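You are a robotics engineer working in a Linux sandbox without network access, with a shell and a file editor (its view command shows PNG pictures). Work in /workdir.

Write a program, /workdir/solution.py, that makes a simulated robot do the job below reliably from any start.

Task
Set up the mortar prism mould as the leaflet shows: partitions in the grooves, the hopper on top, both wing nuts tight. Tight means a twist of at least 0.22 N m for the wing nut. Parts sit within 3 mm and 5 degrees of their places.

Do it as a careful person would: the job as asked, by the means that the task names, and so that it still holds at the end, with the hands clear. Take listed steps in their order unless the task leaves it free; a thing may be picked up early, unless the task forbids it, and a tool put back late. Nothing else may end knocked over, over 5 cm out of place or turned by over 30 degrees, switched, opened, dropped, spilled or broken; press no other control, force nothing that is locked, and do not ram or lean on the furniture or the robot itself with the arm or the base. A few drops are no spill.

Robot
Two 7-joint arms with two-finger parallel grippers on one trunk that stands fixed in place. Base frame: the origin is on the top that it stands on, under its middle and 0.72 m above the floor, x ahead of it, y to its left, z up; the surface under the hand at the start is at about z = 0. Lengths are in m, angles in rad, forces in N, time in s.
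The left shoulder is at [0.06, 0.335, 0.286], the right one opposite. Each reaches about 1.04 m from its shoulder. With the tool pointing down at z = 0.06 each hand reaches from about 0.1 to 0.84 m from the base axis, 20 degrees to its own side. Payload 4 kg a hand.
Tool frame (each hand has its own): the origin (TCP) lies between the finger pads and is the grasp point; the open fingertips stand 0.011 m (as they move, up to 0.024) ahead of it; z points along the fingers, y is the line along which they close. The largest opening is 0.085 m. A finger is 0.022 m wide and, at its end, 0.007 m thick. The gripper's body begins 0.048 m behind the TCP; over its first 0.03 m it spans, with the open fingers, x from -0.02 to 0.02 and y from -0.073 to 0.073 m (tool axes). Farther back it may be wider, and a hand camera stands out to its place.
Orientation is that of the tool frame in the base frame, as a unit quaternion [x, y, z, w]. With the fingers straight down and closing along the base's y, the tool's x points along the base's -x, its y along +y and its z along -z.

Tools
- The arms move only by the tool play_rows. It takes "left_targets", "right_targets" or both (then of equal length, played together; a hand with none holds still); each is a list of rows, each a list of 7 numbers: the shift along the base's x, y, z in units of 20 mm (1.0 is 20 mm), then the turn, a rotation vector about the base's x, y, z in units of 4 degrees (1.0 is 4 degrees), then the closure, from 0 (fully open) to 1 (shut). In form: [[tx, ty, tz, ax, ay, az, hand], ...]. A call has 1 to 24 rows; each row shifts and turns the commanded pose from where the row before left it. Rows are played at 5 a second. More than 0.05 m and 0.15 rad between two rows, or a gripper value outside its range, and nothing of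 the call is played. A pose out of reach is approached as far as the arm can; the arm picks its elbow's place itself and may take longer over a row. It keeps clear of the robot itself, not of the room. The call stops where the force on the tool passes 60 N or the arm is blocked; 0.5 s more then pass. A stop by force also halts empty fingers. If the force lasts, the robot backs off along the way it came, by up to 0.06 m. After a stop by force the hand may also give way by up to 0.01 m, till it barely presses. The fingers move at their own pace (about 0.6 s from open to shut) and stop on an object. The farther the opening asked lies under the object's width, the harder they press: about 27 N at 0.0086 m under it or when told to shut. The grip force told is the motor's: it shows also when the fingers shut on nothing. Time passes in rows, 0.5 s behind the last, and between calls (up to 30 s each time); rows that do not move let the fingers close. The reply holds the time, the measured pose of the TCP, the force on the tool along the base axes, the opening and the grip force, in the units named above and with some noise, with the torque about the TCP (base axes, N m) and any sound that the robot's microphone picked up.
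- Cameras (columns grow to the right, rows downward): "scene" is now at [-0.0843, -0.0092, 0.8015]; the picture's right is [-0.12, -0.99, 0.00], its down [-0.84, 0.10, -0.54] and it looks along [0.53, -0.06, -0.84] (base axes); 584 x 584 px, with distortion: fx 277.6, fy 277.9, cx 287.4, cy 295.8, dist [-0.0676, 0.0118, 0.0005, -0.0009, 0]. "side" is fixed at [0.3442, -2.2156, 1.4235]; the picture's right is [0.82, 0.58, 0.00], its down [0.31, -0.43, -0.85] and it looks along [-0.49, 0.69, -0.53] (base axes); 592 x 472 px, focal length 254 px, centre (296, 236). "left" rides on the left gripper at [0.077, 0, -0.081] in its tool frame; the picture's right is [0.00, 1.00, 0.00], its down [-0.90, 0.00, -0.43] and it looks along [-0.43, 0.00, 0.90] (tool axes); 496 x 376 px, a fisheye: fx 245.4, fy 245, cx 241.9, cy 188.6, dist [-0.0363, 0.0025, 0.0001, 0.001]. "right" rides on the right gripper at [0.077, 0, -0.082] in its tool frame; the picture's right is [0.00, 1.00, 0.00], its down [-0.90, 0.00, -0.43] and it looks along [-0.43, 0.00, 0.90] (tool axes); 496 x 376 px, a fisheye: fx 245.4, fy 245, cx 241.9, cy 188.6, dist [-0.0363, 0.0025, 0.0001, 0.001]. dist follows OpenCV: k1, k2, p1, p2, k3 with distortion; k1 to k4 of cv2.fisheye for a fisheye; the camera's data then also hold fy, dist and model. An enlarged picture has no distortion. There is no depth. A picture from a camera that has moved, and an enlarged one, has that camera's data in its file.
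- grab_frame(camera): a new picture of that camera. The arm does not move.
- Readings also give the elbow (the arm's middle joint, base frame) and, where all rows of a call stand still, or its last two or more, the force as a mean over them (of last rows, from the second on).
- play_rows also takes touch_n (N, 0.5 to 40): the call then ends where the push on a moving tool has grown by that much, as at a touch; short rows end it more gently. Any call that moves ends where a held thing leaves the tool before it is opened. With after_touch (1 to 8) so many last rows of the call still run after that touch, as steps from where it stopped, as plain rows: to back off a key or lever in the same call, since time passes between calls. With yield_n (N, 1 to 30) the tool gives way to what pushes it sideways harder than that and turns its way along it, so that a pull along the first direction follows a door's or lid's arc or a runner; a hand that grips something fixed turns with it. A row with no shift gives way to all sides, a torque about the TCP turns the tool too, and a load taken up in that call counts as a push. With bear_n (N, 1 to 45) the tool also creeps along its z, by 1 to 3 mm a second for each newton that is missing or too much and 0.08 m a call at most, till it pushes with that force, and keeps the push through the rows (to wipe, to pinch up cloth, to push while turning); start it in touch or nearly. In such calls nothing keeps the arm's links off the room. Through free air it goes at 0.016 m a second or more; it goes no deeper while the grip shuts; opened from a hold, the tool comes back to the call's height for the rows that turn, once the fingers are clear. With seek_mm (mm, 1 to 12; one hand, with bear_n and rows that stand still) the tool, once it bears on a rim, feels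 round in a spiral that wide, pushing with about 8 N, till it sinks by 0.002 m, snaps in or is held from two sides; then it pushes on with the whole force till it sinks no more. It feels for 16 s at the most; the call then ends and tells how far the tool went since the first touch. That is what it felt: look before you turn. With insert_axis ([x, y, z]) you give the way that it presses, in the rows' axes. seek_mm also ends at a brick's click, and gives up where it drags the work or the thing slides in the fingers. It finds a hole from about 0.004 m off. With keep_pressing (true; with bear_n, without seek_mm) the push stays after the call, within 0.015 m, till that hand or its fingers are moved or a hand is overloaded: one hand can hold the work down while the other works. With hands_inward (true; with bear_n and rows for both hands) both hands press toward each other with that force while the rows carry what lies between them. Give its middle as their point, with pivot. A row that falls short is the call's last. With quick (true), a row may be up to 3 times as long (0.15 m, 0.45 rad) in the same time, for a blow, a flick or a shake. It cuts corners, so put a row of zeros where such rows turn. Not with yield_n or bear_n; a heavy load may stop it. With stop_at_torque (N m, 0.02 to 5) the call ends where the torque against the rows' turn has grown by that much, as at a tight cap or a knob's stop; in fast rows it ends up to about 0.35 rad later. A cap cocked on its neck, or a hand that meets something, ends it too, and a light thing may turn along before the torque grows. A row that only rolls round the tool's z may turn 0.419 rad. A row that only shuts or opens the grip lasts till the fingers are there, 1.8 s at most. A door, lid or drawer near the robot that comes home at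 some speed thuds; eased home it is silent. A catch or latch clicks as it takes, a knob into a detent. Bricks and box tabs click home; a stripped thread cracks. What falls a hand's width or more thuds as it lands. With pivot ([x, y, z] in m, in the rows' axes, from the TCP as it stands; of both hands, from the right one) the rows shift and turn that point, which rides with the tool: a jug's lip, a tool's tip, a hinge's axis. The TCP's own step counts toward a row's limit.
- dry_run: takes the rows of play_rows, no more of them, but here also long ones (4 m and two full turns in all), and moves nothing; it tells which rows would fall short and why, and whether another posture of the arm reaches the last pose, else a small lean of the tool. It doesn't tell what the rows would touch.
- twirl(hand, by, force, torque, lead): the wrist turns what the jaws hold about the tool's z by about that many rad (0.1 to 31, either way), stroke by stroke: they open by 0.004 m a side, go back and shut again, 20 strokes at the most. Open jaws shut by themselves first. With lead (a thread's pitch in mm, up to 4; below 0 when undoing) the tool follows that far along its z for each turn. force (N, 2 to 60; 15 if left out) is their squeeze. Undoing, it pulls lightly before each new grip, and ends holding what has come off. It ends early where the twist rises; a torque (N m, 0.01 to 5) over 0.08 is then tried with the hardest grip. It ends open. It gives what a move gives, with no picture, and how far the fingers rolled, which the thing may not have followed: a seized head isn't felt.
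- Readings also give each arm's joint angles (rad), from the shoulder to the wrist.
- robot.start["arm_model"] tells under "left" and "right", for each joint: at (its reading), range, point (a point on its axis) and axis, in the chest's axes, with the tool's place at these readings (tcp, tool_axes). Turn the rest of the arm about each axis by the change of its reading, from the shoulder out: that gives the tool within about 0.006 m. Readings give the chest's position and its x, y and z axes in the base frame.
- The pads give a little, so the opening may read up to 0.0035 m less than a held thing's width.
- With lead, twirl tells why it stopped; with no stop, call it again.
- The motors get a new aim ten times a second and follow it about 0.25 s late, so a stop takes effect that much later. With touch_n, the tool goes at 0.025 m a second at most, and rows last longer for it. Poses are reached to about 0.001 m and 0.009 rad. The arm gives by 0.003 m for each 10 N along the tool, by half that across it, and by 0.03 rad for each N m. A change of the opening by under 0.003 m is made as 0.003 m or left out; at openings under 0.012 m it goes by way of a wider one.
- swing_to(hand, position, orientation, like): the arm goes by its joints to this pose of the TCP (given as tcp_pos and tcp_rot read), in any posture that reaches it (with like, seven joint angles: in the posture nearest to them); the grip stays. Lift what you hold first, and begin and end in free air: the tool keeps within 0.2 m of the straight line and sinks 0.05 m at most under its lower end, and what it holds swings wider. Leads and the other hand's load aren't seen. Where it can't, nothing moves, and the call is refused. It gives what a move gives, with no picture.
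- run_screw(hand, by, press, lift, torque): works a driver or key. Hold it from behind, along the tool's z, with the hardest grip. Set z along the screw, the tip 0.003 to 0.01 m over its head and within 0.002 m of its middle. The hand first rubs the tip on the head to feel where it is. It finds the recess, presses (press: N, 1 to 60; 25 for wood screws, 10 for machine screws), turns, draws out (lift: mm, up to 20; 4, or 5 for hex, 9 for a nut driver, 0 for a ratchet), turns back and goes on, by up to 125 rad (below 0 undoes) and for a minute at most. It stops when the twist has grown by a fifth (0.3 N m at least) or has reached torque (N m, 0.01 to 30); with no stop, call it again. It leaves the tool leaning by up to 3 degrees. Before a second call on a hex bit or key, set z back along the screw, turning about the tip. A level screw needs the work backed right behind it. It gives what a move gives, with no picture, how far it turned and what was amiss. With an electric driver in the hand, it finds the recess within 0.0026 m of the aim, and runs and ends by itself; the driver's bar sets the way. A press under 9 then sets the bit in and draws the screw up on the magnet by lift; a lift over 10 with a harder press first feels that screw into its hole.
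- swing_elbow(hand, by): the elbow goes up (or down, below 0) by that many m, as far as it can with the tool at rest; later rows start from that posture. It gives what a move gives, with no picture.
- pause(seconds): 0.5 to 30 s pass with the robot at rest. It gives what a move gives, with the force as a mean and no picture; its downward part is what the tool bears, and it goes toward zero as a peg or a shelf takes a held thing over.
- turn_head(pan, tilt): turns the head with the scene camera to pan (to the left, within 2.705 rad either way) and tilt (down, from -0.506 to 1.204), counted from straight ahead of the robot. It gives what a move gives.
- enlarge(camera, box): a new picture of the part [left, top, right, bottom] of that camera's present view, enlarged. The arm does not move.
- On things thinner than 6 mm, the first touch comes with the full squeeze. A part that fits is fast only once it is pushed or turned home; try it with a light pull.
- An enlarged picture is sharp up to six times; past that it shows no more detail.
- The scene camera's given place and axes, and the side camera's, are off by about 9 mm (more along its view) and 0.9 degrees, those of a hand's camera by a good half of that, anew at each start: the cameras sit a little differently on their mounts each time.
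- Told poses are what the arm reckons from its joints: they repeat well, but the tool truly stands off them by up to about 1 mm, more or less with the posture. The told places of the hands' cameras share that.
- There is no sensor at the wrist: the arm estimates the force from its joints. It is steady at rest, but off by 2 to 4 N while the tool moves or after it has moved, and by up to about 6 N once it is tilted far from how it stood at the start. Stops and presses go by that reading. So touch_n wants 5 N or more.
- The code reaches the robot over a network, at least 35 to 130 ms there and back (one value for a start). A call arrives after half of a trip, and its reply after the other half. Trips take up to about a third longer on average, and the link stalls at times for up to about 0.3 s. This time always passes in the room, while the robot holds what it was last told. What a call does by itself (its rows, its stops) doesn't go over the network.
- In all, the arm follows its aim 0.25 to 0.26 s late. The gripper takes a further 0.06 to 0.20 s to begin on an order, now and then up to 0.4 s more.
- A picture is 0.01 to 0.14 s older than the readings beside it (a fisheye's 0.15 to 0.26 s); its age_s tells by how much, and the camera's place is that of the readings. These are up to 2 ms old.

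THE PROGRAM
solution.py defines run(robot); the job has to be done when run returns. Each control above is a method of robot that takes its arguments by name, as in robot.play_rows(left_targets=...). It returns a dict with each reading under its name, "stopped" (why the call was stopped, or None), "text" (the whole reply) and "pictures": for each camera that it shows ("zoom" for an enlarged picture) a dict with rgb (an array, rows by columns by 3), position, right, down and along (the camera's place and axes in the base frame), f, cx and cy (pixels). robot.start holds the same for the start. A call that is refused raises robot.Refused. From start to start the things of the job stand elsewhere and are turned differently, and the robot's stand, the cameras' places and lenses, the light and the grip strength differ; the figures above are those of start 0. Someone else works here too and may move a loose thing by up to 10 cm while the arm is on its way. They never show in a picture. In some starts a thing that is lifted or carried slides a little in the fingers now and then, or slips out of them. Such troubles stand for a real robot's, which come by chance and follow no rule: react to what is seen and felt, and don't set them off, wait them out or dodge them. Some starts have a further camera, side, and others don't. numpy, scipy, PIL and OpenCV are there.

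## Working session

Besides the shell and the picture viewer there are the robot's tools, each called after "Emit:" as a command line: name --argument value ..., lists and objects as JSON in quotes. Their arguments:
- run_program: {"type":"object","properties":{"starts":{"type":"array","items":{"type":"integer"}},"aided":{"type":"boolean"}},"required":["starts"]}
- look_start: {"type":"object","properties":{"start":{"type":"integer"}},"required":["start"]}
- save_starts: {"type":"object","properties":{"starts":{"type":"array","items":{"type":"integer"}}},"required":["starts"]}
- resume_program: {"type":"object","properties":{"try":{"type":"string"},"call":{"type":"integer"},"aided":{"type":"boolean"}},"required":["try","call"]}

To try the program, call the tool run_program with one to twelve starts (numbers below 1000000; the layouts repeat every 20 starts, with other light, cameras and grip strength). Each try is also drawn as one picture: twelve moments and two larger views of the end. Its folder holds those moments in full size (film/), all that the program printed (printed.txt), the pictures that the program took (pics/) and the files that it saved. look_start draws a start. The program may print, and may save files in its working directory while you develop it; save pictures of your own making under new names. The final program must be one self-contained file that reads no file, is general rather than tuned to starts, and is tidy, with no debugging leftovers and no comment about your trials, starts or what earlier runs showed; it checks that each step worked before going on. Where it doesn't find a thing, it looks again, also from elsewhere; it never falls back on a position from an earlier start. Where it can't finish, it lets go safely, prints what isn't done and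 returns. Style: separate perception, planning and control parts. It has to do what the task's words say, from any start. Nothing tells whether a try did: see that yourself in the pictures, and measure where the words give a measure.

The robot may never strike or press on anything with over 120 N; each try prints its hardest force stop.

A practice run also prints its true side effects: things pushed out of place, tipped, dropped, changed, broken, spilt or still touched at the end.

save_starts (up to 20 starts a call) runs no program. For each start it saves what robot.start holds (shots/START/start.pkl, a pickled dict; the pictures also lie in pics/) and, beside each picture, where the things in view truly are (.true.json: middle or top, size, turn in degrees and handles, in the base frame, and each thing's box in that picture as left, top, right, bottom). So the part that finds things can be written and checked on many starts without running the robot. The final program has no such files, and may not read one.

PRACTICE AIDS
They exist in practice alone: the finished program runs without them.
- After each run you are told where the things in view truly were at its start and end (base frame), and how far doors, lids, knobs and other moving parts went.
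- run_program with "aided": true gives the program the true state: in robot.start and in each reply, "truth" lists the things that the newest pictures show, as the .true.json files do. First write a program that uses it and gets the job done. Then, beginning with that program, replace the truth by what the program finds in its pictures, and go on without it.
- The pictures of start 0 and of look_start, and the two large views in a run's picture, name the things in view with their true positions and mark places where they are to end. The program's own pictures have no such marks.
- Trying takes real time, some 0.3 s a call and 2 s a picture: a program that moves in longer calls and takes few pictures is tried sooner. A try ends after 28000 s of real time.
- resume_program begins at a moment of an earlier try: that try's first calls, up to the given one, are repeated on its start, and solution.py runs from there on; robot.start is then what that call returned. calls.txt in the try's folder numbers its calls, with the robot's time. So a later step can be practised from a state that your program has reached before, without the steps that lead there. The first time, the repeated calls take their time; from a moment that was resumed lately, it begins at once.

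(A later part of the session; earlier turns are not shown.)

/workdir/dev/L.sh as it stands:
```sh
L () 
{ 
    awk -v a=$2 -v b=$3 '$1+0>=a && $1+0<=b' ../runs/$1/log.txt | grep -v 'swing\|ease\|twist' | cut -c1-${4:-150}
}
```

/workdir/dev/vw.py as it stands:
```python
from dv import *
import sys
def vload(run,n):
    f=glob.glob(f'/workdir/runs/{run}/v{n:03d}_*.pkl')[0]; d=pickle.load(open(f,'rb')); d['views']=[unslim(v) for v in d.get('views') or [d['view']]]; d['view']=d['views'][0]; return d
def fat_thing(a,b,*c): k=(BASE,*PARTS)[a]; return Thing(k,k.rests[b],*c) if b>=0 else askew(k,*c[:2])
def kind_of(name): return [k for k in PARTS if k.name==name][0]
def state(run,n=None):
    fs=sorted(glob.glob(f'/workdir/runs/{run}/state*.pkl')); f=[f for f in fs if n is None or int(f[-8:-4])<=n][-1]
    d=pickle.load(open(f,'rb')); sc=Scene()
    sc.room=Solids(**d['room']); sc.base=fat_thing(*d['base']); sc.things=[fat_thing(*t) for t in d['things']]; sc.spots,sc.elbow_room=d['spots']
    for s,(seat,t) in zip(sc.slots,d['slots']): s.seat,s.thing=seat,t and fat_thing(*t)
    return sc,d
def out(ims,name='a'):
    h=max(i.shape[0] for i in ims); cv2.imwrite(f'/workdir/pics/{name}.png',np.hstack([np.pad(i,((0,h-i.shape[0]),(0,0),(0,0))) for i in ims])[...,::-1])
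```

```bash
cd /workdir/dev; cat src/s_plan.py
```

```text
# ======================================================================
# Planning: picking and placing
# ======================================================================

APPROACH = 0.065
AMPLE_GAP, LEAST_GAP = 5 * MM, 1.5 * MM
CLUTTER_HEIGHT = 0.035
STROKE, NARROW_COST = np.pi, 4
MOST_LEAN, OFFER_TILT, HANDS_APART = 58 * DEG, 45 * DEG, 8 * MM


def backed(tool, by=APPROACH):
    return tool @ shift(0, 0, -by)


def lifted(T, by=APPROACH):
    return moved(T, by * Z)


def stroke(tool):
    """The poses through which the tool turns a nut, with some to spare."""
    return [tool @ turn(Z, share * STROKE) for share in (0.55, 1.1)]


class Stance:
    """A tool pose at which to close or open the jaws, the opening that leaves the most room, and the way out."""

    def __init__(self, tool, opening, way, cost=0.0):
        self.tool, self.opening, self.way, self.cost = tool, opening, way, cost


def roll_cost(roll):
    return 3 * abs(roll) + 12 * roll ** 2


def find_stance(solids, part, grip, roll, way):
    """The stance for a grip on a part at that pose, reached along `way`; None if the hand has no room."""
    tool = part @ grip.rolled(roll)
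    shut = gripper_spheres(grip.width)
    if tool[2, 2] > -0.6 or (carried(shut, [tool])[0, :, 2] - shut.radii).min() < 1.2 * MM:
        return None
    least = body_gap(solids, shut, [tool]).min()
    if least < LEAST_GAP:
        return None
    poses = [way(tool, by) for by in (0, 0.012, 0.03, APPROACH)]
    width, options = grip.width * np.cos(roll) + grip.bite * abs(np.sin(roll)), []
    for play in (0.008, 0.005, 0.0035, 0.0025):
        opening = round(width + 2 * play, 3)
        gap = body_gap(solids, gripper_spheres(opening), poses).min()
        options.append((min(gap, least, 0.8 * play, AMPLE_GAP), opening))
        if gap > 0.8 * play:
            break
    gap, opening = max(options)
    return Stance(tool, opening, way, roll_cost(roll) + 4 * (1 - gap / AMPLE_GAP)) if gap >= LEAST_GAP else None


class Transfer:
    """One arm takes a thing in a grip, and sets it into a slot or lays it down as `result`.

    With no place, it hands the thing over. With no grip, it pushes the thing from the pick to the place.
    """

    def __init__(self, arm, thing, grip, pick, place, cost):
        self.arm, self.thing, self.grip, self.pick, self.place, self.cost = arm, thing, grip, pick, place, cost
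        self.slot, self.result = None, None


def fallen_plate(thing):
    return thing.kind in THICKNESS and thing.rest.name != "upright"


def levelled(plate):
    """The pose of a plate that lies on a face, without a lean too slight for pictures to tell."""
    up = plate.pose[2, 1:3]
    return plate.pose @ turn(X, np.arctan(up[1] / up[0])) if abs(up[1]) < 0.1 * abs(up[0]) else plate.pose


def cheapest(plans):
    return min((plan for plan in plans if plan), key=lambda plan: plan.cost, default=None)


class Planner:
    """Plans the next move of a part, for any of the given arms."""

    def __init__(self, scene, arms):
        self.scene, self.arms, self.narrow = scene, arms, False
        x, y, z = arms[0].kinematics.shoulder
        self.robot = TRUNK + union(cylinder(x, side * y, 0.05, 0, z + 0.06) for side in (-1, 1))

    def able(self, arm, thing, poses):
        """Whether the arm can lead its tool through the poses while the other arm is parked."""
        solids = BENCH + self.scene.obstacles(thing)
        router = Router(arm.kinematics, solids, arm.other.parked_body, gripper_spheres(0.03))
        if self.narrow:
            router.narrow()
        return len(router.postures(poses[0], poses[1:])) > 0

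    def near(self, place, without):
        solids = self.scene.obstacles(without) + self.robot
        return solids.only(solids.gaps(place[None])[:, 0] < 0.3)

    def picks(self, solids, thing, grip):
        part = levelled(thing) if fallen_plate(thing) else thing.pose
        for S in symmetries(thing.kind, flips=True):
            lean = tilt_of(part @ S @ grip.tool @ DOWN) if grip.across else tilt_of(part @ S)
            if thing.kind in THICKNESS and lean > MOST_LEAN:
                continue
            for roll in grip.rolls[:None if thing.rest.name == "upright" else 7]:
                stance = find_stance(solids, part @ S, grip, roll, backed)
                if stance:
                    yield stance
                    if stance.cost < roll_cost(roll) + 0.5 and not self.narrow:
                        break

    def strain(self, arm, pick, place, turning=False):
        """The cost of reaching far, of turning the wrist far or near to its limit, and of doing again what went wrong."""
        shoulder = arm.kinematics.shoulder
        rolls = [wrap(yaw_of(T) - np.arctan2(*(T[:2, 3] - shoulder[:2])[::-1])) for T in (pick, place)]
        reach = sum(np.linalg.norm(T[:2, 3] - shoulder[:2]) for T in (pick, place))
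        at_hand = distance(backed(pick), arm.pose) < 0.03 and angle_between(pick, arm.pose) < 0.2
        wrist = 0.15 * abs(rolls[0] - rolls[1]) + 0.1 * sum(np.abs(rolls)) + turning * abs(wrap(rolls[1] - STROKE / 2))
        failed = sum((plan.arm is arm) + 2 * (angle_between(plan.pick.tool, pick) < 0.15)
                     for plan in self.scene.failures if distance(plan.pick.tool, pick) < 0.03)
        return 2 * reach + distance(pick, place) + wrist + failed - 0.5 * at_hand

    def placing(self, solids, goal, grip):
        """The stance for setting a part down at the goal, or None."""
        if grip.tipped is None:
            return find_stance(solids, goal, grip, 0, lifted)
        tool, opening = goal @ grip.tipped @ grip.tool, grip.width + (5 * MM if grip.across else 0.012)
        hand, poses = gripper_spheres(opening), [tool, backed(tool, 0.02), backed(tool), lifted(tool, 0.02)]
        centres = apply(tool, hand.centres)
        low = centres[centres[:, 2] - hand.radii < CLUTTER_HEIGHT]
        if body_gap(solids, hand, poses).min() < AMPLE_GAP or self.scene.bare_round(low) < 0.015:
            return None
        return Stance(tool, opening, backed)

    def transfer(self, thing, grips, goals, depth=0.0, turning=False):
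        """The cheapest way to bring a thing to one of the goals and to turn it there, or None."""
        at_pick, at_place = self.near(thing.place, thing), self.near(goals[0][:3, 3], thing)

        @functools.cache
        def can_pick(arm, pick):
            return self.able(arm, thing, [backed(pick.tool), pick.tool, lifted(pick.tool)])

        @functools.cache
        def can_place(arm, place):
            then = stroke(place.tool) if turning else [place.way(place.tool)]
            return self.able(arm, thing, [lifted(place.tool, APPROACH + depth), place.tool, *then])

        best = None
        for grip in sorted(grips, key=lambda grip: grip.cost):
            if best and best.cost < grip.cost + 1.2:
                break
            places = [place for place in (self.placing(at_place, goal, grip) for goal in goals) if place]
            plans = [Transfer(arm, thing, grip, pick, place,
                              grip.cost + pick.cost + place.cost + self.strain(arm, pick.tool, place.tool, turning))
                     for pick in (self.picks(at_pick, thing, grip) if places else ())
                     for place in places for arm in self.arms]
            plans = sorted((plan for plan in plans if not best or plan.cost < best.cost), key=lambda plan: plan.cost)
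            best = next((p for p in plans if can_pick(p.arm, p.pick) and can_place(p.arm, p.place)), best)
        return best

    def into_slot(self, thing):
        """The transfer of a thing into a vacant slot, or None."""
        kind, plans = thing.kind, []
        if thing.rest.name != "upright" and kind is not HOPPER:
            return None
        for slot in self.scene.vacant(kind)[:1 if kind is PARTITION else 2]:
            turns = [turn(Z, yaw) for yaw in np.arange(8) * np.pi / 4] if kind is NUT else symmetries(kind)
            goals = [self.scene.seat(slot) @ S for S in turns]
            plans.append(self.transfer(thing, grips_for(kind), goals, slot.depth, kind is NUT))
            if plans[-1]:
                plans[-1].slot = slot
        return cheapest(plans)

    @staticmethod
    def carrying(thing):
        """The grips in which a thing can be carried to a resting place."""
        return (tipping_grips if thing.kind in SMALL_PARTS and thing.rest.name != "upright" else grips_for)(thing.kind)

    def graspable(self, thing, worst=np.inf):
        solids = self.near(thing.place, thing)
        return any(pick.cost + grip.cost < worst and self.able(arm, thing, [backed(pick.tool), pick.tool])
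                   for grip in self.carrying(thing) for pick in self.picks(solids, thing, grip) for arm in self.arms)

    def resting_places(self, thing, rest):
        """The thing as it could rest on the bare bench or base plate; handy places first."""
        scene, solids = self.scene, self.scene.obstacles(thing)
        seats = np.array([scene.seat(slot)[:3, 3] for slot in scene.vacant(thing.kind)[:1] if thing.kind is not PARTITION]
                         or [scene.base.place])
        spots, room = scene.spots[scene.elbow_room > 0.045], scene.elbow_room[scene.elbow_room > 0.045]
        way = np.linalg.norm(spots - seats[0], axis=1) + 0.5 * np.linalg.norm(spots - thing.place, axis=1)
        reach = {arm: np.linalg.norm((spots - arm.kinematics.shoulder)[:, :2], axis=1) for arm in (self.arms[0], self.arms[0].other)}
        cramped = sum(np.maximum(0.24 - away, 0) for away in reach.values()) + np.maximum(0.2 - spots[:, 0], 0)
        far = np.maximum(np.min([reach[arm] for arm in self.arms], axis=0) - 0.65, 0)
        spots = spots[np.argsort(way + 3 * (cramped + far) - 4 * np.minimum(room, 0.08))]
        gap = 0.045 if thing.kind in SMALL_PARTS else 0.025
        tried = []
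        for spot in [scene.base.place] * (thing.kind is END_PLATE) + list(spots):
            if not within_reach(spot) or any(np.linalg.norm(spot - other) < 0.04 for other in tried):
                continue
            tried.append(spot)
            ground = ground_at(scene.base, spot)
            standing_out = solids.only(solids.corners()[..., 2].max(axis=1) > ground + MM)
            for yaw in yaw_of(thing.frame) + np.array([0, 1, -1, 2, -2, 3, -3, 4]) * np.pi / 4:
                there = Thing(thing.kind, rest, flat_pose(*spot[:2], ground + rest.lowest, yaw), 1.0, ground)
                if standing_out.gaps(there.points).min() > gap and (ground or scene.bare_round(there.points) > 0.025):
                    yield there
            if len(tried) > 60:
                return

    def staging(self, thing, helpers):
        """A transfer to a resting place from which the helpers can set the thing into its slot, or None."""
        turns = symmetries(thing.kind) if thing.kind is SLEEVE else [np.eye(4)]
        for there in self.resting_places(thing, thing.kind.rests[0]) if self.graspable(thing) else ():
            plan = self.transfer(thing, self.carrying(thing), [there.pose @ S for S in turns])
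            sequel = plan and Planner(self.scene.supposing(thing, there).when_due(thing.kind), helpers).into_slot(there)
            if sequel:
                plan.result, plan.cost = there, plan.cost + sequel.cost
                return plan
        return None

    def putting_away(self, arm, thing, grip):
        """The transfers that lay a thing, as the arm holds it, in a resting place."""
        flat = grip.across and thing.kind in THICKNESS
        for there in self.resting_places(thing, thing.rest if isinstance(grip, Pinch) else thing.kind.rests[flat]):
            if flat and (there.pose @ grip.tool)[2, 2] > 0:
                there = askew(thing.kind, there.pose @ HALF_TURN)
            place = self.placing(self.near(there.place, thing), there.pose, grip)
            if place and self.able(arm, thing, [lifted(place.tool), place.tool, place.way(place.tool)]):
                plan = Transfer(arm, thing, grip, None, place, place.cost)
                plan.result = there
                yield plan

    def freeing(self, thing):
        """A transfer that fetches a small part out of a tight place, or None."""
        taking = self.taking(thing, pinches(thing.kind))
        if not taking:
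            return None
        held = askew(thing.kind, taking.pick.tool @ inverse(taking.grip.tool))
        plan = next(Planner(self.scene.supposing(thing, None), [taking.arm]).putting_away(taking.arm, held, taking.grip), None)
        if plan:
            plan.thing, plan.pick, plan.cost = thing, taking.pick, taking.cost
        return plan

    def pushing(self, thing, heading, length):
        """The move in which the shut fingers push a thing that far along the x of a level frame, or None."""
        solids, hand, by = self.near(thing.place, thing), gripper_spheres(0), length * heading[:3, 0]
        rear = apply(inverse(heading), thing.points)[:, 0].min()
        floor = max(thing.points[:, 2].min(), 0) + 2.5 * MM
        leans = [(0, 0), *itertools.product((20, 35, 45), range(0, 360, 45))]
        for (lean, bearing), spin in itertools.product(leans, np.arange(4) * np.pi / 2):
            slant = turn(turn(Z, bearing * DEG)[:3, 0], lean * DEG)
            tool = heading @ shift(rear - 0.016) @ slant @ DOWN @ turn(Z, spin) @ shift(0, 0, -tip_ahead(0))
            tool = lifted(tool, floor - (apply(tool, hand.centres)[:, 2] - hand.radii).min())
            start, end = (Stance(T, 0, backed) for T in (tool, moved(tool, by + 0.008 * unit(by))))
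            way_in, way_on = through([backed(tool), tool], 0.015), through([tool, end.tool, backed(end.tool)], 0.015)
            if body_gap(solids + thing.solids, hand, way_in).min() > 2 * MM < body_gap(solids, hand, way_on).min():
                plans = [Transfer(arm, thing, None, start, end, 10 * length + lean / 30 + self.strain(arm, tool, end.tool))
                         for arm in self.arms if self.able(arm, thing, [backed(tool), tool, end.tool])]
                if plans:
                    return cheapest(plans)
        return None

    def shoving(self, thing):
        """The move that pushes a thing along the bench to where it can be taken, or None."""
        kind, solids, plans = thing.kind, self.near(thing.place, thing), []
        rest = kind.rests[1] if fallen_plate(thing) else thing.rest
        for yaw, length in itertools.product(np.arange(4) * np.pi / 2, (0.04, 0.08, 0.13)):
            heading = flat_pose(*thing.place, yaw_of(thing.frame) + yaw)
            there = Thing(kind, rest, moved(flat_pose(*thing.place, yaw_of(thing.frame)), length * heading[:3, 0]))
            if thing.points[:, 2].min() > 0.02 or overlap(there, solids) or not within_reach(there.place):
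                continue
            then = Planner(self.scene.supposing(thing, there), self.arms)
            sequel = then.taking(there, edge_grips(kind) if fallen_plate(thing) else self.carrying(there))
            plan = sequel and self.pushing(thing, heading, length)
            if plan:
                plan.cost += sequel.cost / 2
                plans.append(plan)
        return cheapest(plans)

    def tightening(self, slot):
        """The transfer that takes a nut on its stud and only turns it, or None."""
        scene = copy.copy(self.scene)
        scene.steps = [[other for other in step if other is not slot] for step in scene.steps]
        solids = Planner(scene, self.arms).near(slot.thing.place, None)
        grip = grips_for(NUT)[0]
        nut = standing(NUT, flat_pose(*self.scene.seat(slot)[:2, 3], SLEEVE_TOP + MM, yaw_of(slot.thing.pose)))
        plans = [Transfer(arm, nut, grip, pick, pick, self.strain(arm, pick.tool, pick.tool, True))
                 for pick in self.picks(solids, nut, grip) for arm in self.arms]
        for plan in plans:
            plan.slot = slot
        return cheapest(p for p in plans if self.able(p.arm, None, [backed(p.pick.tool), p.pick.tool, *stroke(p.pick.tool)]))

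    def taking(self, thing, grips):
        """The cheapest transfer that only takes a thing, or None."""
        solids, best = self.near(thing.place, thing), None
        for grip in sorted(grips, key=lambda grip: grip.cost):
            if best and best.cost < grip.cost + 3:
                break
            plans = [Transfer(arm, thing, grip, pick, None, grip.cost + pick.cost / 2 + self.strain(arm, pick.tool, pick.tool))
                     for pick in self.picks(solids, thing, grip) for arm in self.arms]
            best = cheapest([best] + [p for p in plans if (not best or p.cost < best.cost)
                                      and self.able(p.arm, thing, [backed(p.pick.tool), p.pick.tool, lifted(p.pick.tool)])])
        return best

    def loosenings(self, thing):
        """The transfers that take a plate by an end; first by the one that juts out over the bare bench."""
        if thing.kind not in THICKNESS or thing.place[2] > PLATE_HEIGHT + RACK_HEIGHT:
            return []
        plans = [self.taking(thing, [grip for grip in end_grips(thing.kind) if grip.contact[0, 3] * side > 0]) for side in (-1, 1)]
        return sorted(filter(None, plans), key=lambda plan: plan.cost - 600 * self.scene.bareness(plan.pick.tool[:3, 3]))

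    def taking_over(self, giver, tool, links):
        """The other arm's transfer for the plate that the giver holds out, with its tool and links there; or None."""
        taker, kind, solids = giver.other, giver.held.kind, BENCH + self.scene.obstacles()
        part, opening = tool @ giver.held.in_tool, round(THICKNESS[kind] + 0.018, 3)
        hand = gripper_spheres(opening) + gripper_spheres(THICKNESS[kind])
        jaws = (gripper_spheres(PLATE_HEIGHT) + gripper_spheres(PLATE_HEIGHT + 0.012)).at(tool)
        router = Router(taker.kinematics, solids, links, gripper_spheres(opening))
        for grip in sorted(taking_grips(kind), key=lambda grip: grip.cost):
            for S in symmetries(PARTITION, flips=True):
                T = part @ S @ grip.tool
                if (T[2, 2] < -0.4 and sphere_gap(carried(hand, [T, backed(T, 0.03)]), hand.radii, jaws.centres, jaws.radii).min()
                        > HANDS_APART and len(router.postures(backed(T), [T]))):
                    if kind is END_PLATE and S[1, 1] < 0:
                        grip = Grip(HALF_TURN @ grip.contact, grip.bite, grip.width)
                    return Transfer(taker, standing(kind, T @ inverse(grip.tool)), grip, Stance(T, opening, backed), None, grip.cost)
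        return None

    def offers(self, giver):
        """Tool poses at which the giver can hold out its plate, aslant, so that the other arm can take it by its faces."""
        side, (x, y, _) = np.sign(giver.kinematics.shoulder[1]), self.scene.base.place
        router = Router(giver.kinematics, BENCH + self.scene.obstacles(), Spheres([-X], 0), giver.hand())
        for aside, height, ahead, yaw in itertools.product((0.22, -0.22, 0), (0.14, 0.19), (0.03, 0.1), (0, np.pi)):
            part = shift(x + ahead, y + aside, height) @ turn(X, -side * OFFER_TILT) @ DOWN @ turn(Z, yaw)
            roll = np.arcsin(giver.held.in_tool[2, 2]) * np.sign(giver.held.in_tool[1, 2])
            tool = part @ turn(X, roll / 2)
            postures = router.postures(tool, [backed(tool)]) if router.hand_gap([tool])[0] > 0.03 else ()
            if len(postures):
                centres, radii, _ = link_spheres(giver.kinematics, postures[:1])
                if self.taking_over(giver, tool, Spheres(centres[0], radii)):
                    yield tool

    def next_move(self, things, helpers, early=False):
        """The cheapest move for one of the things: into a slot unless it is `early`, to a resting place, or to the other hand.

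        Each way of moving comes with the least that it can cost, and with a surcharge for the moves that must follow it.
        """
        ways = [(0, 0, self.into_slot, [] if early else things),
                (4.5, 0.5, lambda thing: self.staging(thing, helpers), things),
                (7, 5, lambda thing: self.taking(thing, edge_grips(thing.kind)), list(filter(fallen_plate, things))),
                (8, 6.5, self.freeing, [thing for thing in things if thing.kind in SMALL_PARTS]),
                (14, 11, self.shoving, [] if early else things)]
        best = None
        for self.narrow, (least, surcharge, way, suited) in itertools.product((False, True), ways):
            for thing in suited:
                plan = way(thing) if not best or best.cost > least + NARROW_COST * self.narrow + 2 else None
                if plan:
                    plan.cost += surcharge + NARROW_COST * self.narrow
                best = cheapest([best, plan])
        return best
```

```bash
cd /workdir/dev; cat src/q_route.py; grep -n "53[0-9] \|54[0-5] " ../runs/064_start281/calls.txt | cut -c1-200 | head -20
```

```text
JOINT_MARGIN = 0.12
LINK_CLEARANCE, TRAVEL_CLEARANCE, NARROW = 0.015, 0.012, 0.4
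TRUNK = box(-0.16, 0.05, -0.05, 0.05, 0, 0.9)


def least_gap(solids, centres, radii):
    """For each row of sphere centres, the least distance of its spheres to the solids."""
    middle = (centres.min(axis=1) + centres.max(axis=1)) / 2
    extent = (np.linalg.norm(centres - middle[:, None], axis=2) + radii).max(axis=1)
    near = solids.gaps(middle) < extent + 0.05
    least = np.full(len(centres), 0.05)
    for i in np.flatnonzero(near.any(axis=1)):
        rows = near[i]
        gaps = solids.only([i]).gaps(centres[rows].reshape(-1, 3)).reshape(rows.sum(), -1) - radii
        least[rows] = np.minimum(least[rows], gaps.min(axis=1))
    return least


def carried(body, poses):
    """The body's sphere centres at each of the poses."""
    poses = np.asarray(poses)
    return body.centres @ poses[:, :3, :3].transpose(0, 2, 1) + poses[:, None, :3, 3]


def body_gap(solids, body, poses):
    return least_gap(solids, carried(body, poses), body.radii)


def sphere_gap(centres, radii, others, other_radii):
    between = np.linalg.norm(centres[:, :, None] - others[..., None, :, :], axis=3)
    return (between - radii[:, None] - other_radii).min(axis=(1, 2))


def link_spheres(kinematics, q):
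    """Sphere centres along upper arm, forearm and wrist for rows of joint angles, and their radii."""
    tools, points, _ = kinematics.forward(q)
    shoulder, elbow, wrist, flange = points[:, 1], points[:, 3], points[:, 5], points[:, 6]
    chain = [shoulder + s * (elbow - shoulder) for s in np.linspace(0.3, 1, 7)]
    chain += [elbow + s * (wrist - elbow) for s in np.linspace(0.2, 1, 7)]
    chain += [wrist + s * (flange - wrist) for s in np.linspace(0.3, 0.95, 4)]
    radii = [0.052] * 5 + [0.06, 0.072, 0.058] + [0.05] * 5 + [0.058] + [0.048] * 4
    return np.stack(chain, axis=1), np.array(radii), tools


def straight(A, B, extra_turn=0.0, step=0.04, turn_step=0.13):
    """Tool poses from A to B; the roll about the tool's z is changed by extra_turn."""
    axis = np.cross(A[:3, 2], B[:3, 2])
    lean = unit(axis) * np.arctan2(np.linalg.norm(axis), A[:3, 2] @ B[:3, 2])
    rest = (Rotation.from_rotvec(lean).as_matrix() @ A[:3, :3]).T @ B[:3, :3]
    roll = np.arctan2(rest[1, 0], rest[0, 0]) + extra_turn
    if distance(A, B) < 1e-4 and np.linalg.norm(lean) < 1e-3:
        turn_step *= 2.5
    n = int(np.ceil(max(distance(A, B) / step, np.hypot(roll, np.linalg.norm(lean)) / turn_step, 1e-3)))
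    shares = np.arange(1, n + 1)[:, None] / n
    poses = np.tile(np.eye(4), (n, 1, 1))
    poses[:, :3, 3] = A[:3, 3] + shares * (B[:3, 3] - A[:3, 3])
    poses[:, :3, :3] = (Rotation.from_rotvec(shares * lean).as_matrix() @ A[:3, :3]
                        @ Rotation.from_rotvec(shares * roll * Z).as_matrix())
    return list(poses)


def through(poses, step=0.04):
    return [T for A, B in zip(poses, poses[1:]) for T in straight(A, B, step=step)]


class Route:
    """Tool poses to follow, with swings by the joints (each to a pose and a posture) between two stretches."""

    def __init__(self, before, swings=(), after=()):
        self.before, self.swings, self.after = list(before), list(swings), list(after)

    def __len__(self):
        return len(self.before) + len(self.after) + 20 * len(self.swings)


def raised(T, height, x=None, y=None):
    return pose([T[0, 3] if x is None else x, T[1, 3] if y is None else y, max(T[2, 3], height)], T[:3, :3])


class Router:
    """Finds postures and routes for one arm among fixed solids and the other arm."""

    def __init__(self, kinematics, solids, other_arm, body):
        self.kinematics, self.other_arm, self.body = kinematics, other_arm, body
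        self.link_room, self.hand_room = LINK_CLEARANCE, TRAVEL_CLEARANCE
        self.futile = []
        x, y, z = kinematics.shoulder
        self.inward = -np.sign(y)
        self.column = cylinder(x, y, 0.05, 0, z + 0.06)
        self.solids = solids + TRUNK + cylinder(x, -y, 0.052, 0, z + 0.06)

    def narrow(self):
        """Make do with less clearance from now on. Returns whether that is a change."""
        ample = self.link_room == LINK_CLEARANCE
        self.link_room, self.hand_room = NARROW * LINK_CLEARANCE, NARROW * TRAVEL_CLEARANCE
        return ample

    def link_gap(self, q):
        """How far the arm's links are from everything, and the hand from the robot itself."""
        centres, radii, tools = link_spheres(self.kinematics, q)
        hand = carried(Spheres(self.body.centres[::4], self.body.radii[::4]), tools), self.body.radii[::4]
        other = self.other_arm.centres, self.other_arm.radii
        return np.min([least_gap(self.solids, centres, radii),
                       least_gap(self.column, centres[:, 10:], radii[10:]) + 0.01,
                       sphere_gap(centres, radii, *other), sphere_gap(*hand, *other) + 0.008,
                       sphere_gap(*hand, centres[:, :7], radii[:7])], axis=0)

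    def hand_gap(self, poses):
        return body_gap(self.solids + self.column, self.body, poses)

    def trace(self, q, poses):
        """The joint angles along tool poses, for each row of q, and whether the arm can follow."""
        trail, able = [], np.ones(len(q), bool)
        floor = np.minimum(JOINT_MARGIN, self.kinematics.margin(q) - 0.01)
        for T in poses:
            before = q
            q, error = self.kinematics.settle(q, T, 2)
            able &= (error < 0.002) & (self.kinematics.margin(q) > floor) & (np.abs(q - before).max(axis=1) < 0.45)
            trail.append(q)
            if not able.any():
                break
        return np.stack(trail, axis=1), able

    def awkwardness(self, q):
        """Least for an elbow that is high and inward, with shoulder and wrist bent the usual way."""
        elbow = self.kinematics.forward(q)[1][:, 3]
        return -3 * elbow[:, 2] - self.inward * elbow[:, 1] + 0.8 * (q[:, 1] < 0) + 0.8 * (q[:, 5] < 0)

    def postures(self, T, then=()):
        """Clear postures at T from which the tool can go on through `then`, the best first."""
        q = self.kinematics.postures(T, np.linspace(-1.5, 1.5, 21))
        q = q[self.kinematics.margin(q) > JOINT_MARGIN + 0.04]
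        if not len(q):
            return q
        trail, able = self.trace(q, [T] + through([T, *then]))
        q, trail = q[able], trail[able]
        if not len(q):
            return q
        ends = trail[:, [0, trail.shape[1] // 2, -1]]
        gap = self.link_gap(ends.reshape(-1, 7)).reshape(len(q), -1).min(axis=1)
        order = np.argsort(self.awkwardness(q) - 20 * gap - 2 * np.minimum(self.kinematics.margin(trail).min(axis=1), 0.6))
        return q[order[gap[order] > self.link_room + 0.003]]

    def follows(self, q, poses, then=()):
        """The joint angles at the last pose, if the links stay clear all the way and through `then`."""
        trail, able = self.trace(q[None], poses + through([poses[-1], *then]))
        if not able[0]:
            return None
        gaps = self.link_gap(np.vstack([q, trail[0]]))
        return trail[0, len(poses) - 1] if gaps.min() > min(self.link_room, gaps[0] - MM) else None

    def can_swing(self, first, last, clear):
        """Whether a swing between two postures keeps near the straight line, level and clear."""
        if any(np.abs([first, last] - ends)[:, :4].max() < 0.7 for ends in self.futile):
            return False
        swing = np.linspace(first, last, 30)
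        tools = self.kinematics.forward(swing)[0]
        stray = tools[:, :3, 3] - np.linspace(tools[0, :3, 3], tools[-1, :3, 3], 30)
        if (np.linalg.norm(stray, axis=1).max() > (0.1 if self.futile else 0.17)
                or tools[:, 2, 3].min() < tools[[0, -1], 2, 3].min() - 0.04
                or tools[:, 2, 2].max() > tools[[0, -1], 2, 2].max() + 0.3):
            return False
        gaps = self.link_gap(swing)
        return gaps.min() > min(self.link_room, gaps[0] - MM) and clear(tools)

    def easier_posture(self, q, T):
        """A much less awkward posture for the same tool pose, to which the arm can swing; or None."""
        limit = self.awkwardness(q[None])[0] - 0.35
        return next((other for other in self.postures(T)[:8] if self.awkwardness(other[None])[0] < limit
                     and self.can_swing(q, other, lambda tools: self.hand_gap(tools).min() > 2 * TRAVEL_CLEARANCE)), None)

    def swing_chain(self, first, lasts, hubs, clear):
        """A short chain of swings from `first` to one of `lasts`, by way of the hubs; None if none is found."""
        nodes = np.vstack([first, lasts, *hubs])
        apart = np.linalg.norm((nodes[:, None] - nodes) * (1, 1, 1, 1, 0.7, 0.7, 0.3), axis=2)
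        left = apart[:, 1:len(lasts) + 1].min(axis=1)
        queue, done = [(0.0, 0.0, [0])], set()
        for _ in range(1500):
            while queue and queue[0][2][-1] in done:
                heapq.heappop(queue)
            if not queue:
                break
            _, cost, chain = heapq.heappop(queue)
            if len(chain) > 1 and not self.can_swing(*nodes[chain[-2:]], clear):
                continue
            if 0 < chain[-1] <= len(lasts):
                return nodes[chain[1:]]
            done.add(chain[-1])
            for node, step in enumerate(0.5 + apart[chain[-1]] ** 2):
                heapq.heappush(queue, (cost + step + 2 * left[node], cost + step, chain + [node]))
        return None

    def route(self, q, start, goal, then=(), swings=0):
        """A clear route from the present pose to the goal, with no swing, one or several; or None."""
        ends = self.hand_gap([start, goal])
        if ends[1] < 0:
            return None
        limits = np.minimum(ends - MM, self.hand_room)

        def clear(poses):
            away = np.linalg.norm(np.array(poses)[:, None, :3, 3] - [start[:3, 3], goal[:3, 3]], axis=2)
            return (self.hand_gap(poses) > np.minimum((limits + 0.05 * away).min(axis=1), self.hand_room)).all()

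        def distinct(poses):
            return poses[:1] + [B for A, B in zip(poses, poses[1:]) if distance(A, B) > MM]

        def legs(A, B):
            lift, drop = raised(start, A[2, 3]), raised(goal, B[2, 3])
            return through(distinct([start, lift, A]), 0.03), through(distinct([B, drop, goal]), 0.03)

        mid_y = self.kinematics.shoulder[1] + 0.2 * self.inward
        stations = [(start, goal)] + [(raised(start, h), raised(goal, h)) for h in (0.15, 0.2, 0.3)]
        stations += [(raised(start, h, x, y), raised(goal, h, x, y))
                     for h in (0.2, 0.3) for x, y in ((0.36, None), (0.38, mid_y), (0.45, mid_y))]
        for A, B in stations if not swings else ():
            out, back = legs(A, B)
            roll = rotation_between(A, B) @ A[:3, 2]
            for extra in (0.0, -2 * np.pi * np.sign(roll)):
                poses = out + straight(A, B, extra) + back
                if clear(poses) and self.follows(q, poses, then) is not None:
                    return Route(poses)

        arrivals = self.postures(goal, then) if swings else ()
        for A, B in (stations[2:] if swings == 1 else stations[:4]) if len(arrivals) else ():
            out, back = legs(A, B)
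            first = self.follows(q, out) if out else q
            if first is None or not clear(out + [B] + back):
                continue
            trail, able = self.trace(arrivals[:12], [goal] + back[::-1] + [B])
            lasts = [last for last in trail[able, -1] if self.follows(last, [B] + back, then) is not None]
            if not lasts or min(A[2, 3], B[2, 3]) < 0.12:
                continue
            turned = [turn(Z, yaw) @ A for yaw in np.arange(6) * np.pi / 3]
            hubs = [A, B] + [raised(T, 0.28, 0.42, y) for T in turned for y in (mid_y, mid_y + 0.2 * self.inward)]
            chain = self.swing_chain(first, lasts, [self.postures(T)[::3] for T in hubs if swings > 1], clear)
            if chain is not None:
                return Route(out, zip([*self.kinematics.forward(chain)[0][:-1], B], chain), back)
        return None

    def way_out(self, q, start):
        """A short move that takes the hand clear of what it stands close to, or the joints off their limits; or None."""
        def freedom(poses, joints):
            return np.minimum(self.hand_gap(poses) / self.hand_room, 1.5).mean() + min(4 * self.kinematics.margin(joints[None])[0], 2.5)

        best, least = (freedom([start], q) + 0.15, None), min(self.hand_gap([start])[0], self.hand_room)
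        for bearing, (out, up) in itertools.product(np.arange(12) * np.pi / 6, ((0.04, 0.02), (0.07, 0.04), (0.05, 0))):
            poses = straight(start, moved(start, turn(Z, bearing)[:3, :3] @ (out, 0, up)), step=0.01)
            joints = self.follows(q, poses) if self.hand_gap(poses).min() > least - 0.2 * MM else None
            if joints is not None and freedom(poses, joints) > best[0]:
                best = freedom(poses, joints), poses
        return best[1]

    def best_route(self, q, start, goals, then):
        """A route to one of the goals: an early one, by a short way, if possible without a swing."""
        for swings in (0, 1, 2):
            best = None
            for rank, goal in enumerate(goals):
                if best and best[0] < 2 * rank + len(straight(start, goal)):
                    continue
                route = self.route(q, start, goal, then, swings)
                if route and (not best or 2 * rank + len(route) < best[0]):
                    best = 2 * rank + len(route), route
            if best:
                return best[1]
        return None
530:530 828.6 s play_rows
531:531 829.4 s play_rows
532:532 832.2 s play_rows
533:533 833.4 s play_rows
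534:534 834.5 s play_rows
535:535 835.9 s play_rows
536:536 836.9 s play_rows
537:537 839.3 s play_rows
538:538 841.7 s play_rows
539:539 844.1 s play_rows
540:540 844.9 s play_rows
541:541 845.8 s play_rows
542:542 845.9 s enlarge
543:543 847.0 s play_rows
544:544 848.0 s play_rows
545:545 848.0 s enlarge
```

```bash
cd /workdir/dev; source L.sh; L 064_start281 520 545 260; cat t16.py; cat t19.py; cat ../runs/064_start281/printed.txt | tail -20
```

```text
 522 p89 796s    refused [-2.2 -0.2 -2.3  2.3 -1.1  0.8  2. ] [-0.4  0.8 -0.2  1.6 -0.3  1.7  1.1]
 522 p89 796s    replan [-2.217 -0.199 -2.255  2.3   -1.051  0.792  1.983]
 524 p89 799s    refused [-2.  -0.4 -1.7  2.  -1.   1.2  1.9] [-0.9  0.3 -1.2  2.  -0.3  0.7  1.1]
 524 p89 799s    replan [-1.95  -0.354 -1.724  1.984 -0.979  1.239  1.864]
 529 p90 809s   held [1.7 0.8 0.6 0.1 0.3 1.5] 0.91 106
 531 p90 813s   down [ 449.9 -300.9   25.5 -115.2  -48.2   25.2] [-1.5 -5.8  4.7] 0.0133
 534 p90 817s   ! play_rows the right wrist leant on something, up to 49 N stopped in row 2 (right hand): the force on the tool passed its limit at 60 N (the readings are from after the stop); the commande
 535 p91 817s      truth [([0.434, -0.291, 0.013], -109.0, 0)] [ 0.433 -0.291  0.   ]
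 535 p91 817s ----
 536 p91 818s   ! play_rows the right wrist leant on something, up to 28 N
 537 p91 820s   ! play_rows the right wrist leant on something, up to 33 N stopped in row 2 (right hand): the arm was blocked; the commanded pose is now the measured one
 537 p91 820s SETBACK Setback('the right arm was stopped: stopped in row 2 (right hand): the arm was blocked; the commanded pose is now the measured one')
 537 p91 820s ----
 543 p92 828s  see wing nut upright (0.4345 -0.2915 0.0100) -109 s0.95 was [-0.   1.5  0.   0.  -0.  -0.8]
 543 p92 828s PLAN right slot pitch0 roll-0 bite10 open34 c3.2
from vw import *
def sload(run,n=None):
    fs=sorted(glob.glob(f'/workdir/runs/{run}/survey*.pkl')); f=fs[0] if n is None else [f for f in fs if int(f[-7:-4])<=n][-1]
    d=pickle.load(open(f,'rb')); d['views']=[unslim(v) for v in d['views']]; d['base']=Thing(BASE,BASE.rests[0],d['base']); d['fixed']=Solids(**d['fixed']); d['wanted']=dict(zip(PARTS,d['wanted'])); return d
def masks(v):
    c=v.colours; im=np.zeros_like(v.rgb)
    for m,col in ((c.bench,(120,90,50)),(c.steel,(90,90,220)),(c.pale,(220,220,255)),(c.red,(255,0,0)),(c.green,(0,200,0)),(c.gold,(255,220,0)),(c.black,(40,0,60))): im[m]=col
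    im[~v.clear]//=3; return im
def sheet(vs,k=.6,name='a'):
    rows=[np.hstack([cv2.resize(f(v),None,fx=k,fy=k,interpolation=cv2.INTER_AREA) for v in vs]) for f in (lambda v:v.rgb,masks)]
    return np.vstack(rows)
from t2 import FakeLink
from t7 import desc
def cell_at(run,n=None):
    sc,d=state(run,n); s=int(run.split('start')[1]); import os
    st=start(s if os.path.exists(f'/workdir/shots/{s}') else s%20); L=FakeLink(st); arms=[Arm(L,h) for h in('left','right')]; arms[0].other,arms[1].other=arms[1],arms[0]
    for a,(e,b,pb) in zip(arms,d['arms']): a.mount.error,a.base_frame,a.parked_body=e,b,Spheres(**pb)
    return sc,arms
def th(t): return t and '%s %s (%.3f %.3f %.3f) %.0f'%(t.kind.name,t.rest.name,*t.place,yaw_of(t.frame)/DEG)
from t14 import *
def trail(run):
    f=open(f'/workdir/runs/{run}/trails.pkl','rb'); T=[]
    try:
        while True: T.append(pickle.load(f))
    except EOFError: return T
Setback: the right arm finds no clear way.
Setback: the right arm was stopped: stopped in row 2 (right hand): the arm was blocked; the commanded pose is now the measured one.
The mould is set up and both wing nuts are tight.
```

View /workdir/runs/064_start281/film.png

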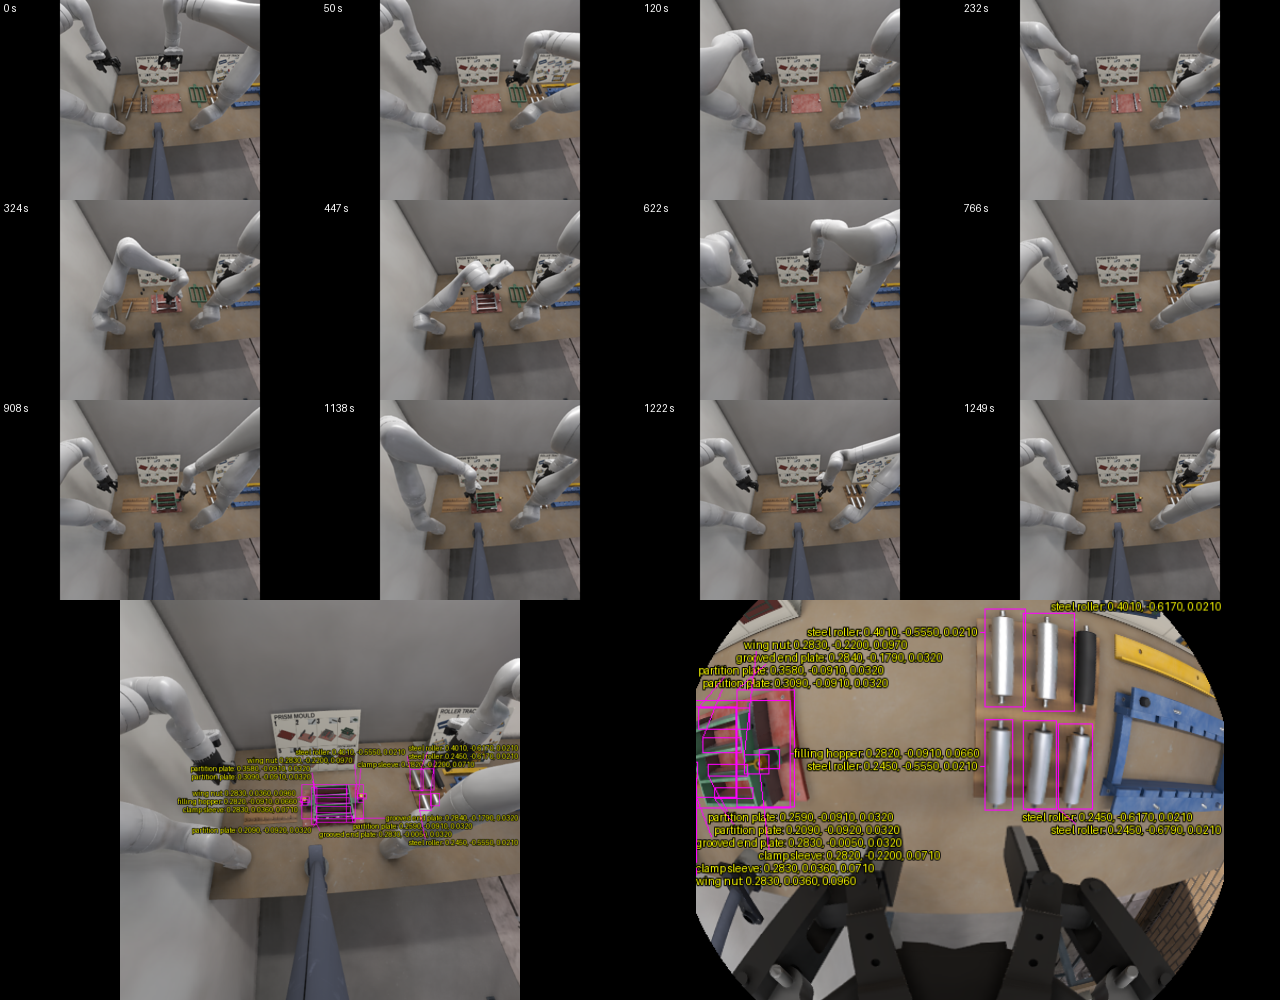

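```bash
cd /workdir/dev; export OMP_NUM_THREADS=1; cat t14.py | head -30; cat src/g_find.py | sed -n 1,192p
```

```text
from vw import *
def load_go(f):
    d=pickle.load(open(f,'rb')); st=start(int(f.split('start')[1].split('/')[0])%20)
    chest = pose(st["chest position"], np.array(st["chest axes"]).T)
    K=Kinematics(st['arm_model'][d['side']],chest)
    return d,K,Router(K,Solids(**d['solids']),Spheres(**d['other']),Spheres(**d['hand']))
if __name__=='__main__':
  for f in sys.argv[1:]:
    d,K,R=load_go('/workdir/runs/'+f)
    r=R.best_route(d['q'],d['pose'],d['goals'],d['then'])
    print(f,d['side'],d['q'].round(1),d['pose'][:3,3].round(3),r and (len(r.before),len(r.after)))
    q=d['q']
    for T,q2 in (r.swings if r else ()):
        sw=np.linspace(q,q2,30); tools=K.forward(sw)[0]
        stray=np.linalg.norm(tools[:,:3,3]-np.linspace(tools[0,:3,3],tools[-1,:3,3],30),axis=1).max()
        print('   ->',T[:3,3].round(3),q2.round(1),'stray %.3f sink %.3f tilt %.0f %.0f %.0f margin %.2f'%(stray,tools[[0,-1],2,3].min()-tools[:,2,3].min(),*np.arccos(-np.array([tools[0,2,2],tools[:,2,2].max(),tools[-1,2,2]]))/DEG,K.margin(q2[None])[0]),'gap %.3f'%R.link_gap(sw).min()); q=q2


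# ======================================================================
# Perception: finding the parts and the room
# ======================================================================


class Thing:
    """A part as it was seen. `frame` is the level frame of its rest, `ground` the height that it lies on."""

    def __init__(self, kind, rest, frame, score=0.0, ground=0.0):
        self.kind, self.rest, self.frame, self.score, self.ground = kind, rest, frame, score, ground

    @property
    def pose(self):
        return self.frame @ self.rest.lay

    @property
    def place(self):
        return self.frame[:3, 3]

    @property
    def solids(self):
        return self.rest.shape.solids.at(self.frame)

    @property
    def points(self):
        return apply(self.frame, self.rest.shape.points)

    def fitted(self, views, reach, others=None, mount=None):
        """The thing with its pose fitted to the views; its score is the share of edges seen."""
        rest, size = self.rest, np.abs(self.rest.shape.points).max()
        prior = flat_pose(*self.place[:2], self.ground + rest.height, yaw_of(self.frame))
        sigma = [2 * reach, 2 * reach, *rest.play, 2 * reach / size if rest.period else 1e-4]
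        fit = fit_shape(views, rest.shape, self.frame, sigma, reach, others, mount, prior)
        sunk = self.ground - apply(fit.pose, rest.shape.points)[:, 2].min()
        if sunk > MM:
            sigma[2] = 0.2 * MM
            fit = fit_shape(views, rest.shape, lifted(fit.pose, sunk), sigma, min(reach, 0.004), others)
        return Thing(self.kind, rest, fit.pose, fit.support * min(fit.count / 30, 1), self.ground)


def match_blob(view, kind, blob, ground=0.0):
    """The poses of a part whose silhouettes suit a mask, the best first; the score is the overlap."""
    rows, columns = np.nonzero(blob)
    centre = np.array([columns.mean(), rows.mean()])
    zoom = 30 / (np.hypot(columns - centre[0], rows - centre[1]).max() + 1)
    size, middle = (96, 96), np.array([48.0, 48.0])
    smooth = cv2.GaussianBlur(blob.astype(np.float32), (0, 0), 0.4 / min(zoom, 1))
    seen = cv2.warpAffine(smooth, np.c_[zoom * np.eye(2), middle - zoom * centre], size) > 0.5

    def trial(rest, corners, spot, yaw):
        pieces = (view.project(apply(flat_pose(*spot, yaw), corners)) - centre) * zoom + middle
        moments = cv2.moments(silhouette(pieces, size))
        off = middle - np.array([moments["m10"], moments["m01"]]) / max(moments["m00"], 1)
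        drawn = silhouette(pieces + off, size) > 0
        return (drawn & seen).sum() / max((drawn | seen).sum(), 1), yaw, off

    matches = []
    for rest in kind.rests:
        corners = rest.shape.solids.corners()
        height = ground + rest.height
        spot = view.locate(centre, height + corners[..., 2].mean())
        spot[2] = height
        coarse = [trial(rest, corners, spot, yaw) for yaw in np.arange(0, rest.period + 1e-6, 15 * DEG)[:24]]
        coarse.sort(key=lambda t: -t[0])
        rivals = [t for t in coarse if abs(wrap(t[1] - coarse[0][1], rest.period or 1)) > 0.6]
        for _, rough, off in coarse[:1] + rivals[:1]:
            near = view.locate(view.project(spot) + off / zoom, height)
            steps = np.linspace(-8, 8, 7) * DEG if rest.period else [0]
            overlap, yaw, off = max((trial(rest, corners, near, rough + s) for s in steps), key=lambda t: t[0])
            near = view.locate(view.project(near) + off / zoom, height)
            matches.append(Thing(kind, rest, flat_pose(*near, yaw), overlap, ground))
    return sorted(matches, key=lambda thing: -thing.score)


def ground_at(base, points):
    """The height of what lies under the points: the base plate or the bench."""
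    return BASE_TOP * (np.abs(apply(inverse(base.frame), points)[..., :2]) < BASE_HALF).all(axis=-1)


def find_by_colour(view, kind, ground=0.0, base=None):
    """For each patch of the part's colour and about its size, the poses that suit it."""
    rest = kind.rests[0]
    mask = (getattr(view.colours, kind.colour) & view.clear).astype(np.uint8)
    pixel = view.eye[2] / view.f[0]
    grain = disc(int(np.clip(2 * MM / pixel, 1, 8)))
    mask = cv2.morphologyEx(mask, cv2.MORPH_CLOSE, grain)
    if kind is not HOPPER:
        mask = ndimage.binary_fill_holes(mask).astype(np.uint8)
    if kind is SLEEVE:
        mask = cv2.morphologyEx(mask, cv2.MORPH_OPEN, grain, iterations=2)
    count, labels, stats, centres = cv2.connectedComponentsWithStats(mask)
    found = []
    for i in np.flatnonzero(stats[1:, cv2.CC_STAT_AREA] >= 12) + 1:
        spot = view.locate(centres[i], rest.height + (ground or 0))
        pixels = view.project(apply(pose(spot), rest.shape.solids.corners()))
        expected = cv2.contourArea(cv2.convexHull(np.clip(pixels, -4000, 4000).reshape(-1, 2).astype(np.float32)))
        if 0.2 < stats[i, cv2.CC_STAT_AREA] / max(expected, 1) < 1.8 and within_reach(spot):
            found.append(match_blob(view, kind, labels == i, ground_at(base, spot) if ground is None else ground))
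    return found


def within_reach(point):
    return point[0] > 0.03 and np.hypot(point[0] - 0.06, abs(point[1]) - 0.335) < 0.75


class BenchMap:
    """The bench from above: where any view shows its bare top, and where something pale stands."""

    STEP = 0.003

    def __init__(self, views):
        xs, ys = np.arange(-0.05, 1.0, self.STEP), np.arange(-0.9, 0.9, self.STEP)
        self.cells = np.stack(np.broadcast_arrays(xs[:, None], ys[None], 0.0), axis=2)
        bench, pale, seen = np.zeros((3, len(xs), len(ys)))
        for view in views:
            layers = np.dstack([view.colours.bench, view.colours.pale, view.clear]) & view.clear[..., None]
            pixels = view.project(self.cells)
            steep = np.linalg.norm(self.cells - view.eye, axis=2) < 2.5 * view.eye[2]
            votes = (sample(layers.astype(np.float32), pixels) > 0.6) & steep[..., None]
            bench, pale, seen = bench + votes[..., 0], pale + votes[..., 1], seen + votes[..., 2]
        self.seen = seen > 0
        self.bare = self.patches((bench > 0) & (bench >= pale), 2, 0.01)
        self.plain = bench > 0.7 * seen
        self.pale, self.paleness = (pale > 0) & ~self.bare, pale / np.maximum(seen, 1)

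    def patches(self, mask, radius, area):
        """The mask without its thin parts and its patches under that area."""
        mask = cv2.morphologyEx(mask.astype(np.uint8), cv2.MORPH_OPEN, disc(radius))
        count, labels, stats, _ = cv2.connectedComponentsWithStats(mask)
        return (stats[:, cv2.CC_STAT_AREA] * self.STEP ** 2 > area)[labels] & (mask > 0)

    def boundary(self, region, beyond, bearings):
        """The straight line along which `region` best gives way to `beyond`, facing one of the bearings.

        Returns a level frame on that line, with x across it, and the ends of the stretch along its y.
        """
        rim = region & ~ndimage.binary_erosion(region, border_value=1)
        rim = self.cells[rim & (cv2.dilate(beyond.astype(np.uint8), disc(3)) > 0)][:, :2]
        bulk = self.cells[::4, ::4][region[::4, ::4]][:, :2]
        ticks, best = np.arange(-1.5, 1.5, self.STEP), (0, 0, 0)
        for bearing in bearings:
            normal = np.array([np.cos(bearing), np.sin(bearing)])
            on_line = ndimage.gaussian_filter1d(np.histogram(rim @ normal, ticks)[0].astype(float), 1.5)
            past = len(bulk) - np.roll(np.cumsum(np.histogram(bulk @ normal, ticks)[0]), -4)
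            score = on_line - 0.05 * past
            best = max(best, (score.max(), bearing, ticks[score.argmax()] + self.STEP))
        frame = turn(Z, best[1]) @ shift(best[2])
        along = rim[np.abs(rim @ frame[:2, 0] - best[2]) < 0.012] @ frame[:2, 1]
        return (frame, along.min(), along.max()) if best[0] > 4 else (frame, 0.0, 0.0)

    def pale_share(self, frame, near, far, start, end):
        """How pale the views show a rectangle of that frame."""
        x, y, _ = np.moveaxis(apply(inverse(frame), self.cells), 2, 0)
        strip = self.seen & (x > near) & (x < far) & (y > start) & (y < end)
        return self.paleness[strip].mean() if strip.sum() > 500 else 0.0

    def walls(self):
        """Walls stand where the bare top ends along a straight line, with something pale beyond."""
        walls = Solids()
        for side, paleness in ((-90, 0.8), (0, 0.6), (90, 0.8)):
            frame, start, end = self.boundary(self.bare, self.seen & ~self.bare, np.arange(side - 15, side + 15, 0.25) * DEG)
            if end - start > 0.2 and self.pale_share(frame, 0.03, 0.15, start, end) > paleness:
                walls += box(0, 1, -2, 2, -0.1, 2).at(frame)
        return walls

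    def leaflets(self, walls):
        """Leaflets are large pale patches within the walls. They lean back from their feet."""
        inside = np.ones(self.pale.shape, bool)
        for frame, half in zip(walls.poses, walls.halves):
            inside &= apply(inverse(frame), self.cells)[..., 0] < -half[0] - 0.02
        labels, count = ndimage.label(self.patches(self.pale & inside, 1, 0.012))
        leaflets = Solids()
        for sheet in (labels == i + 1 for i in range(count)):
            frame, start, end = self.boundary(sheet, self.bare, np.arange(150, 210, 0.5) * DEG)
            if frame[0, 3] > 0.2 and end - start > 0.08 and self.pale_share(frame, -0.22, -0.005, start, end) > 0.6:
                sides = start - 0.005, end + 0.005
                leaflets += (box(-0.03, 0, *sides, 0, 0.3).at(frame @ turn(Y, -LEAFLET_LEAN))
                             + box(-0.2, -0.1, *sides, 0, 0.28).at(frame))
        return leaflets

    def room(self):
        walls = self.walls()
        return walls + self.leaflets(walls)

    def elbow_room(self, known):
        """For a coarse grid of places, how far the bare top reaches round each, but for the known solids."""
        away = known.gaps(self.cells.reshape(-1, 3)).min(axis=0, initial=1).reshape(self.plain.shape)
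        free = self.patches(self.plain | (away < 0.012) | self.bare & (away < 0.04), 1, 0.01)
        room = ndimage.distance_transform_edt(free, self.STEP)
        return self.cells[::7, ::7].reshape(-1, 3), room[::7, ::7].ravel()
```

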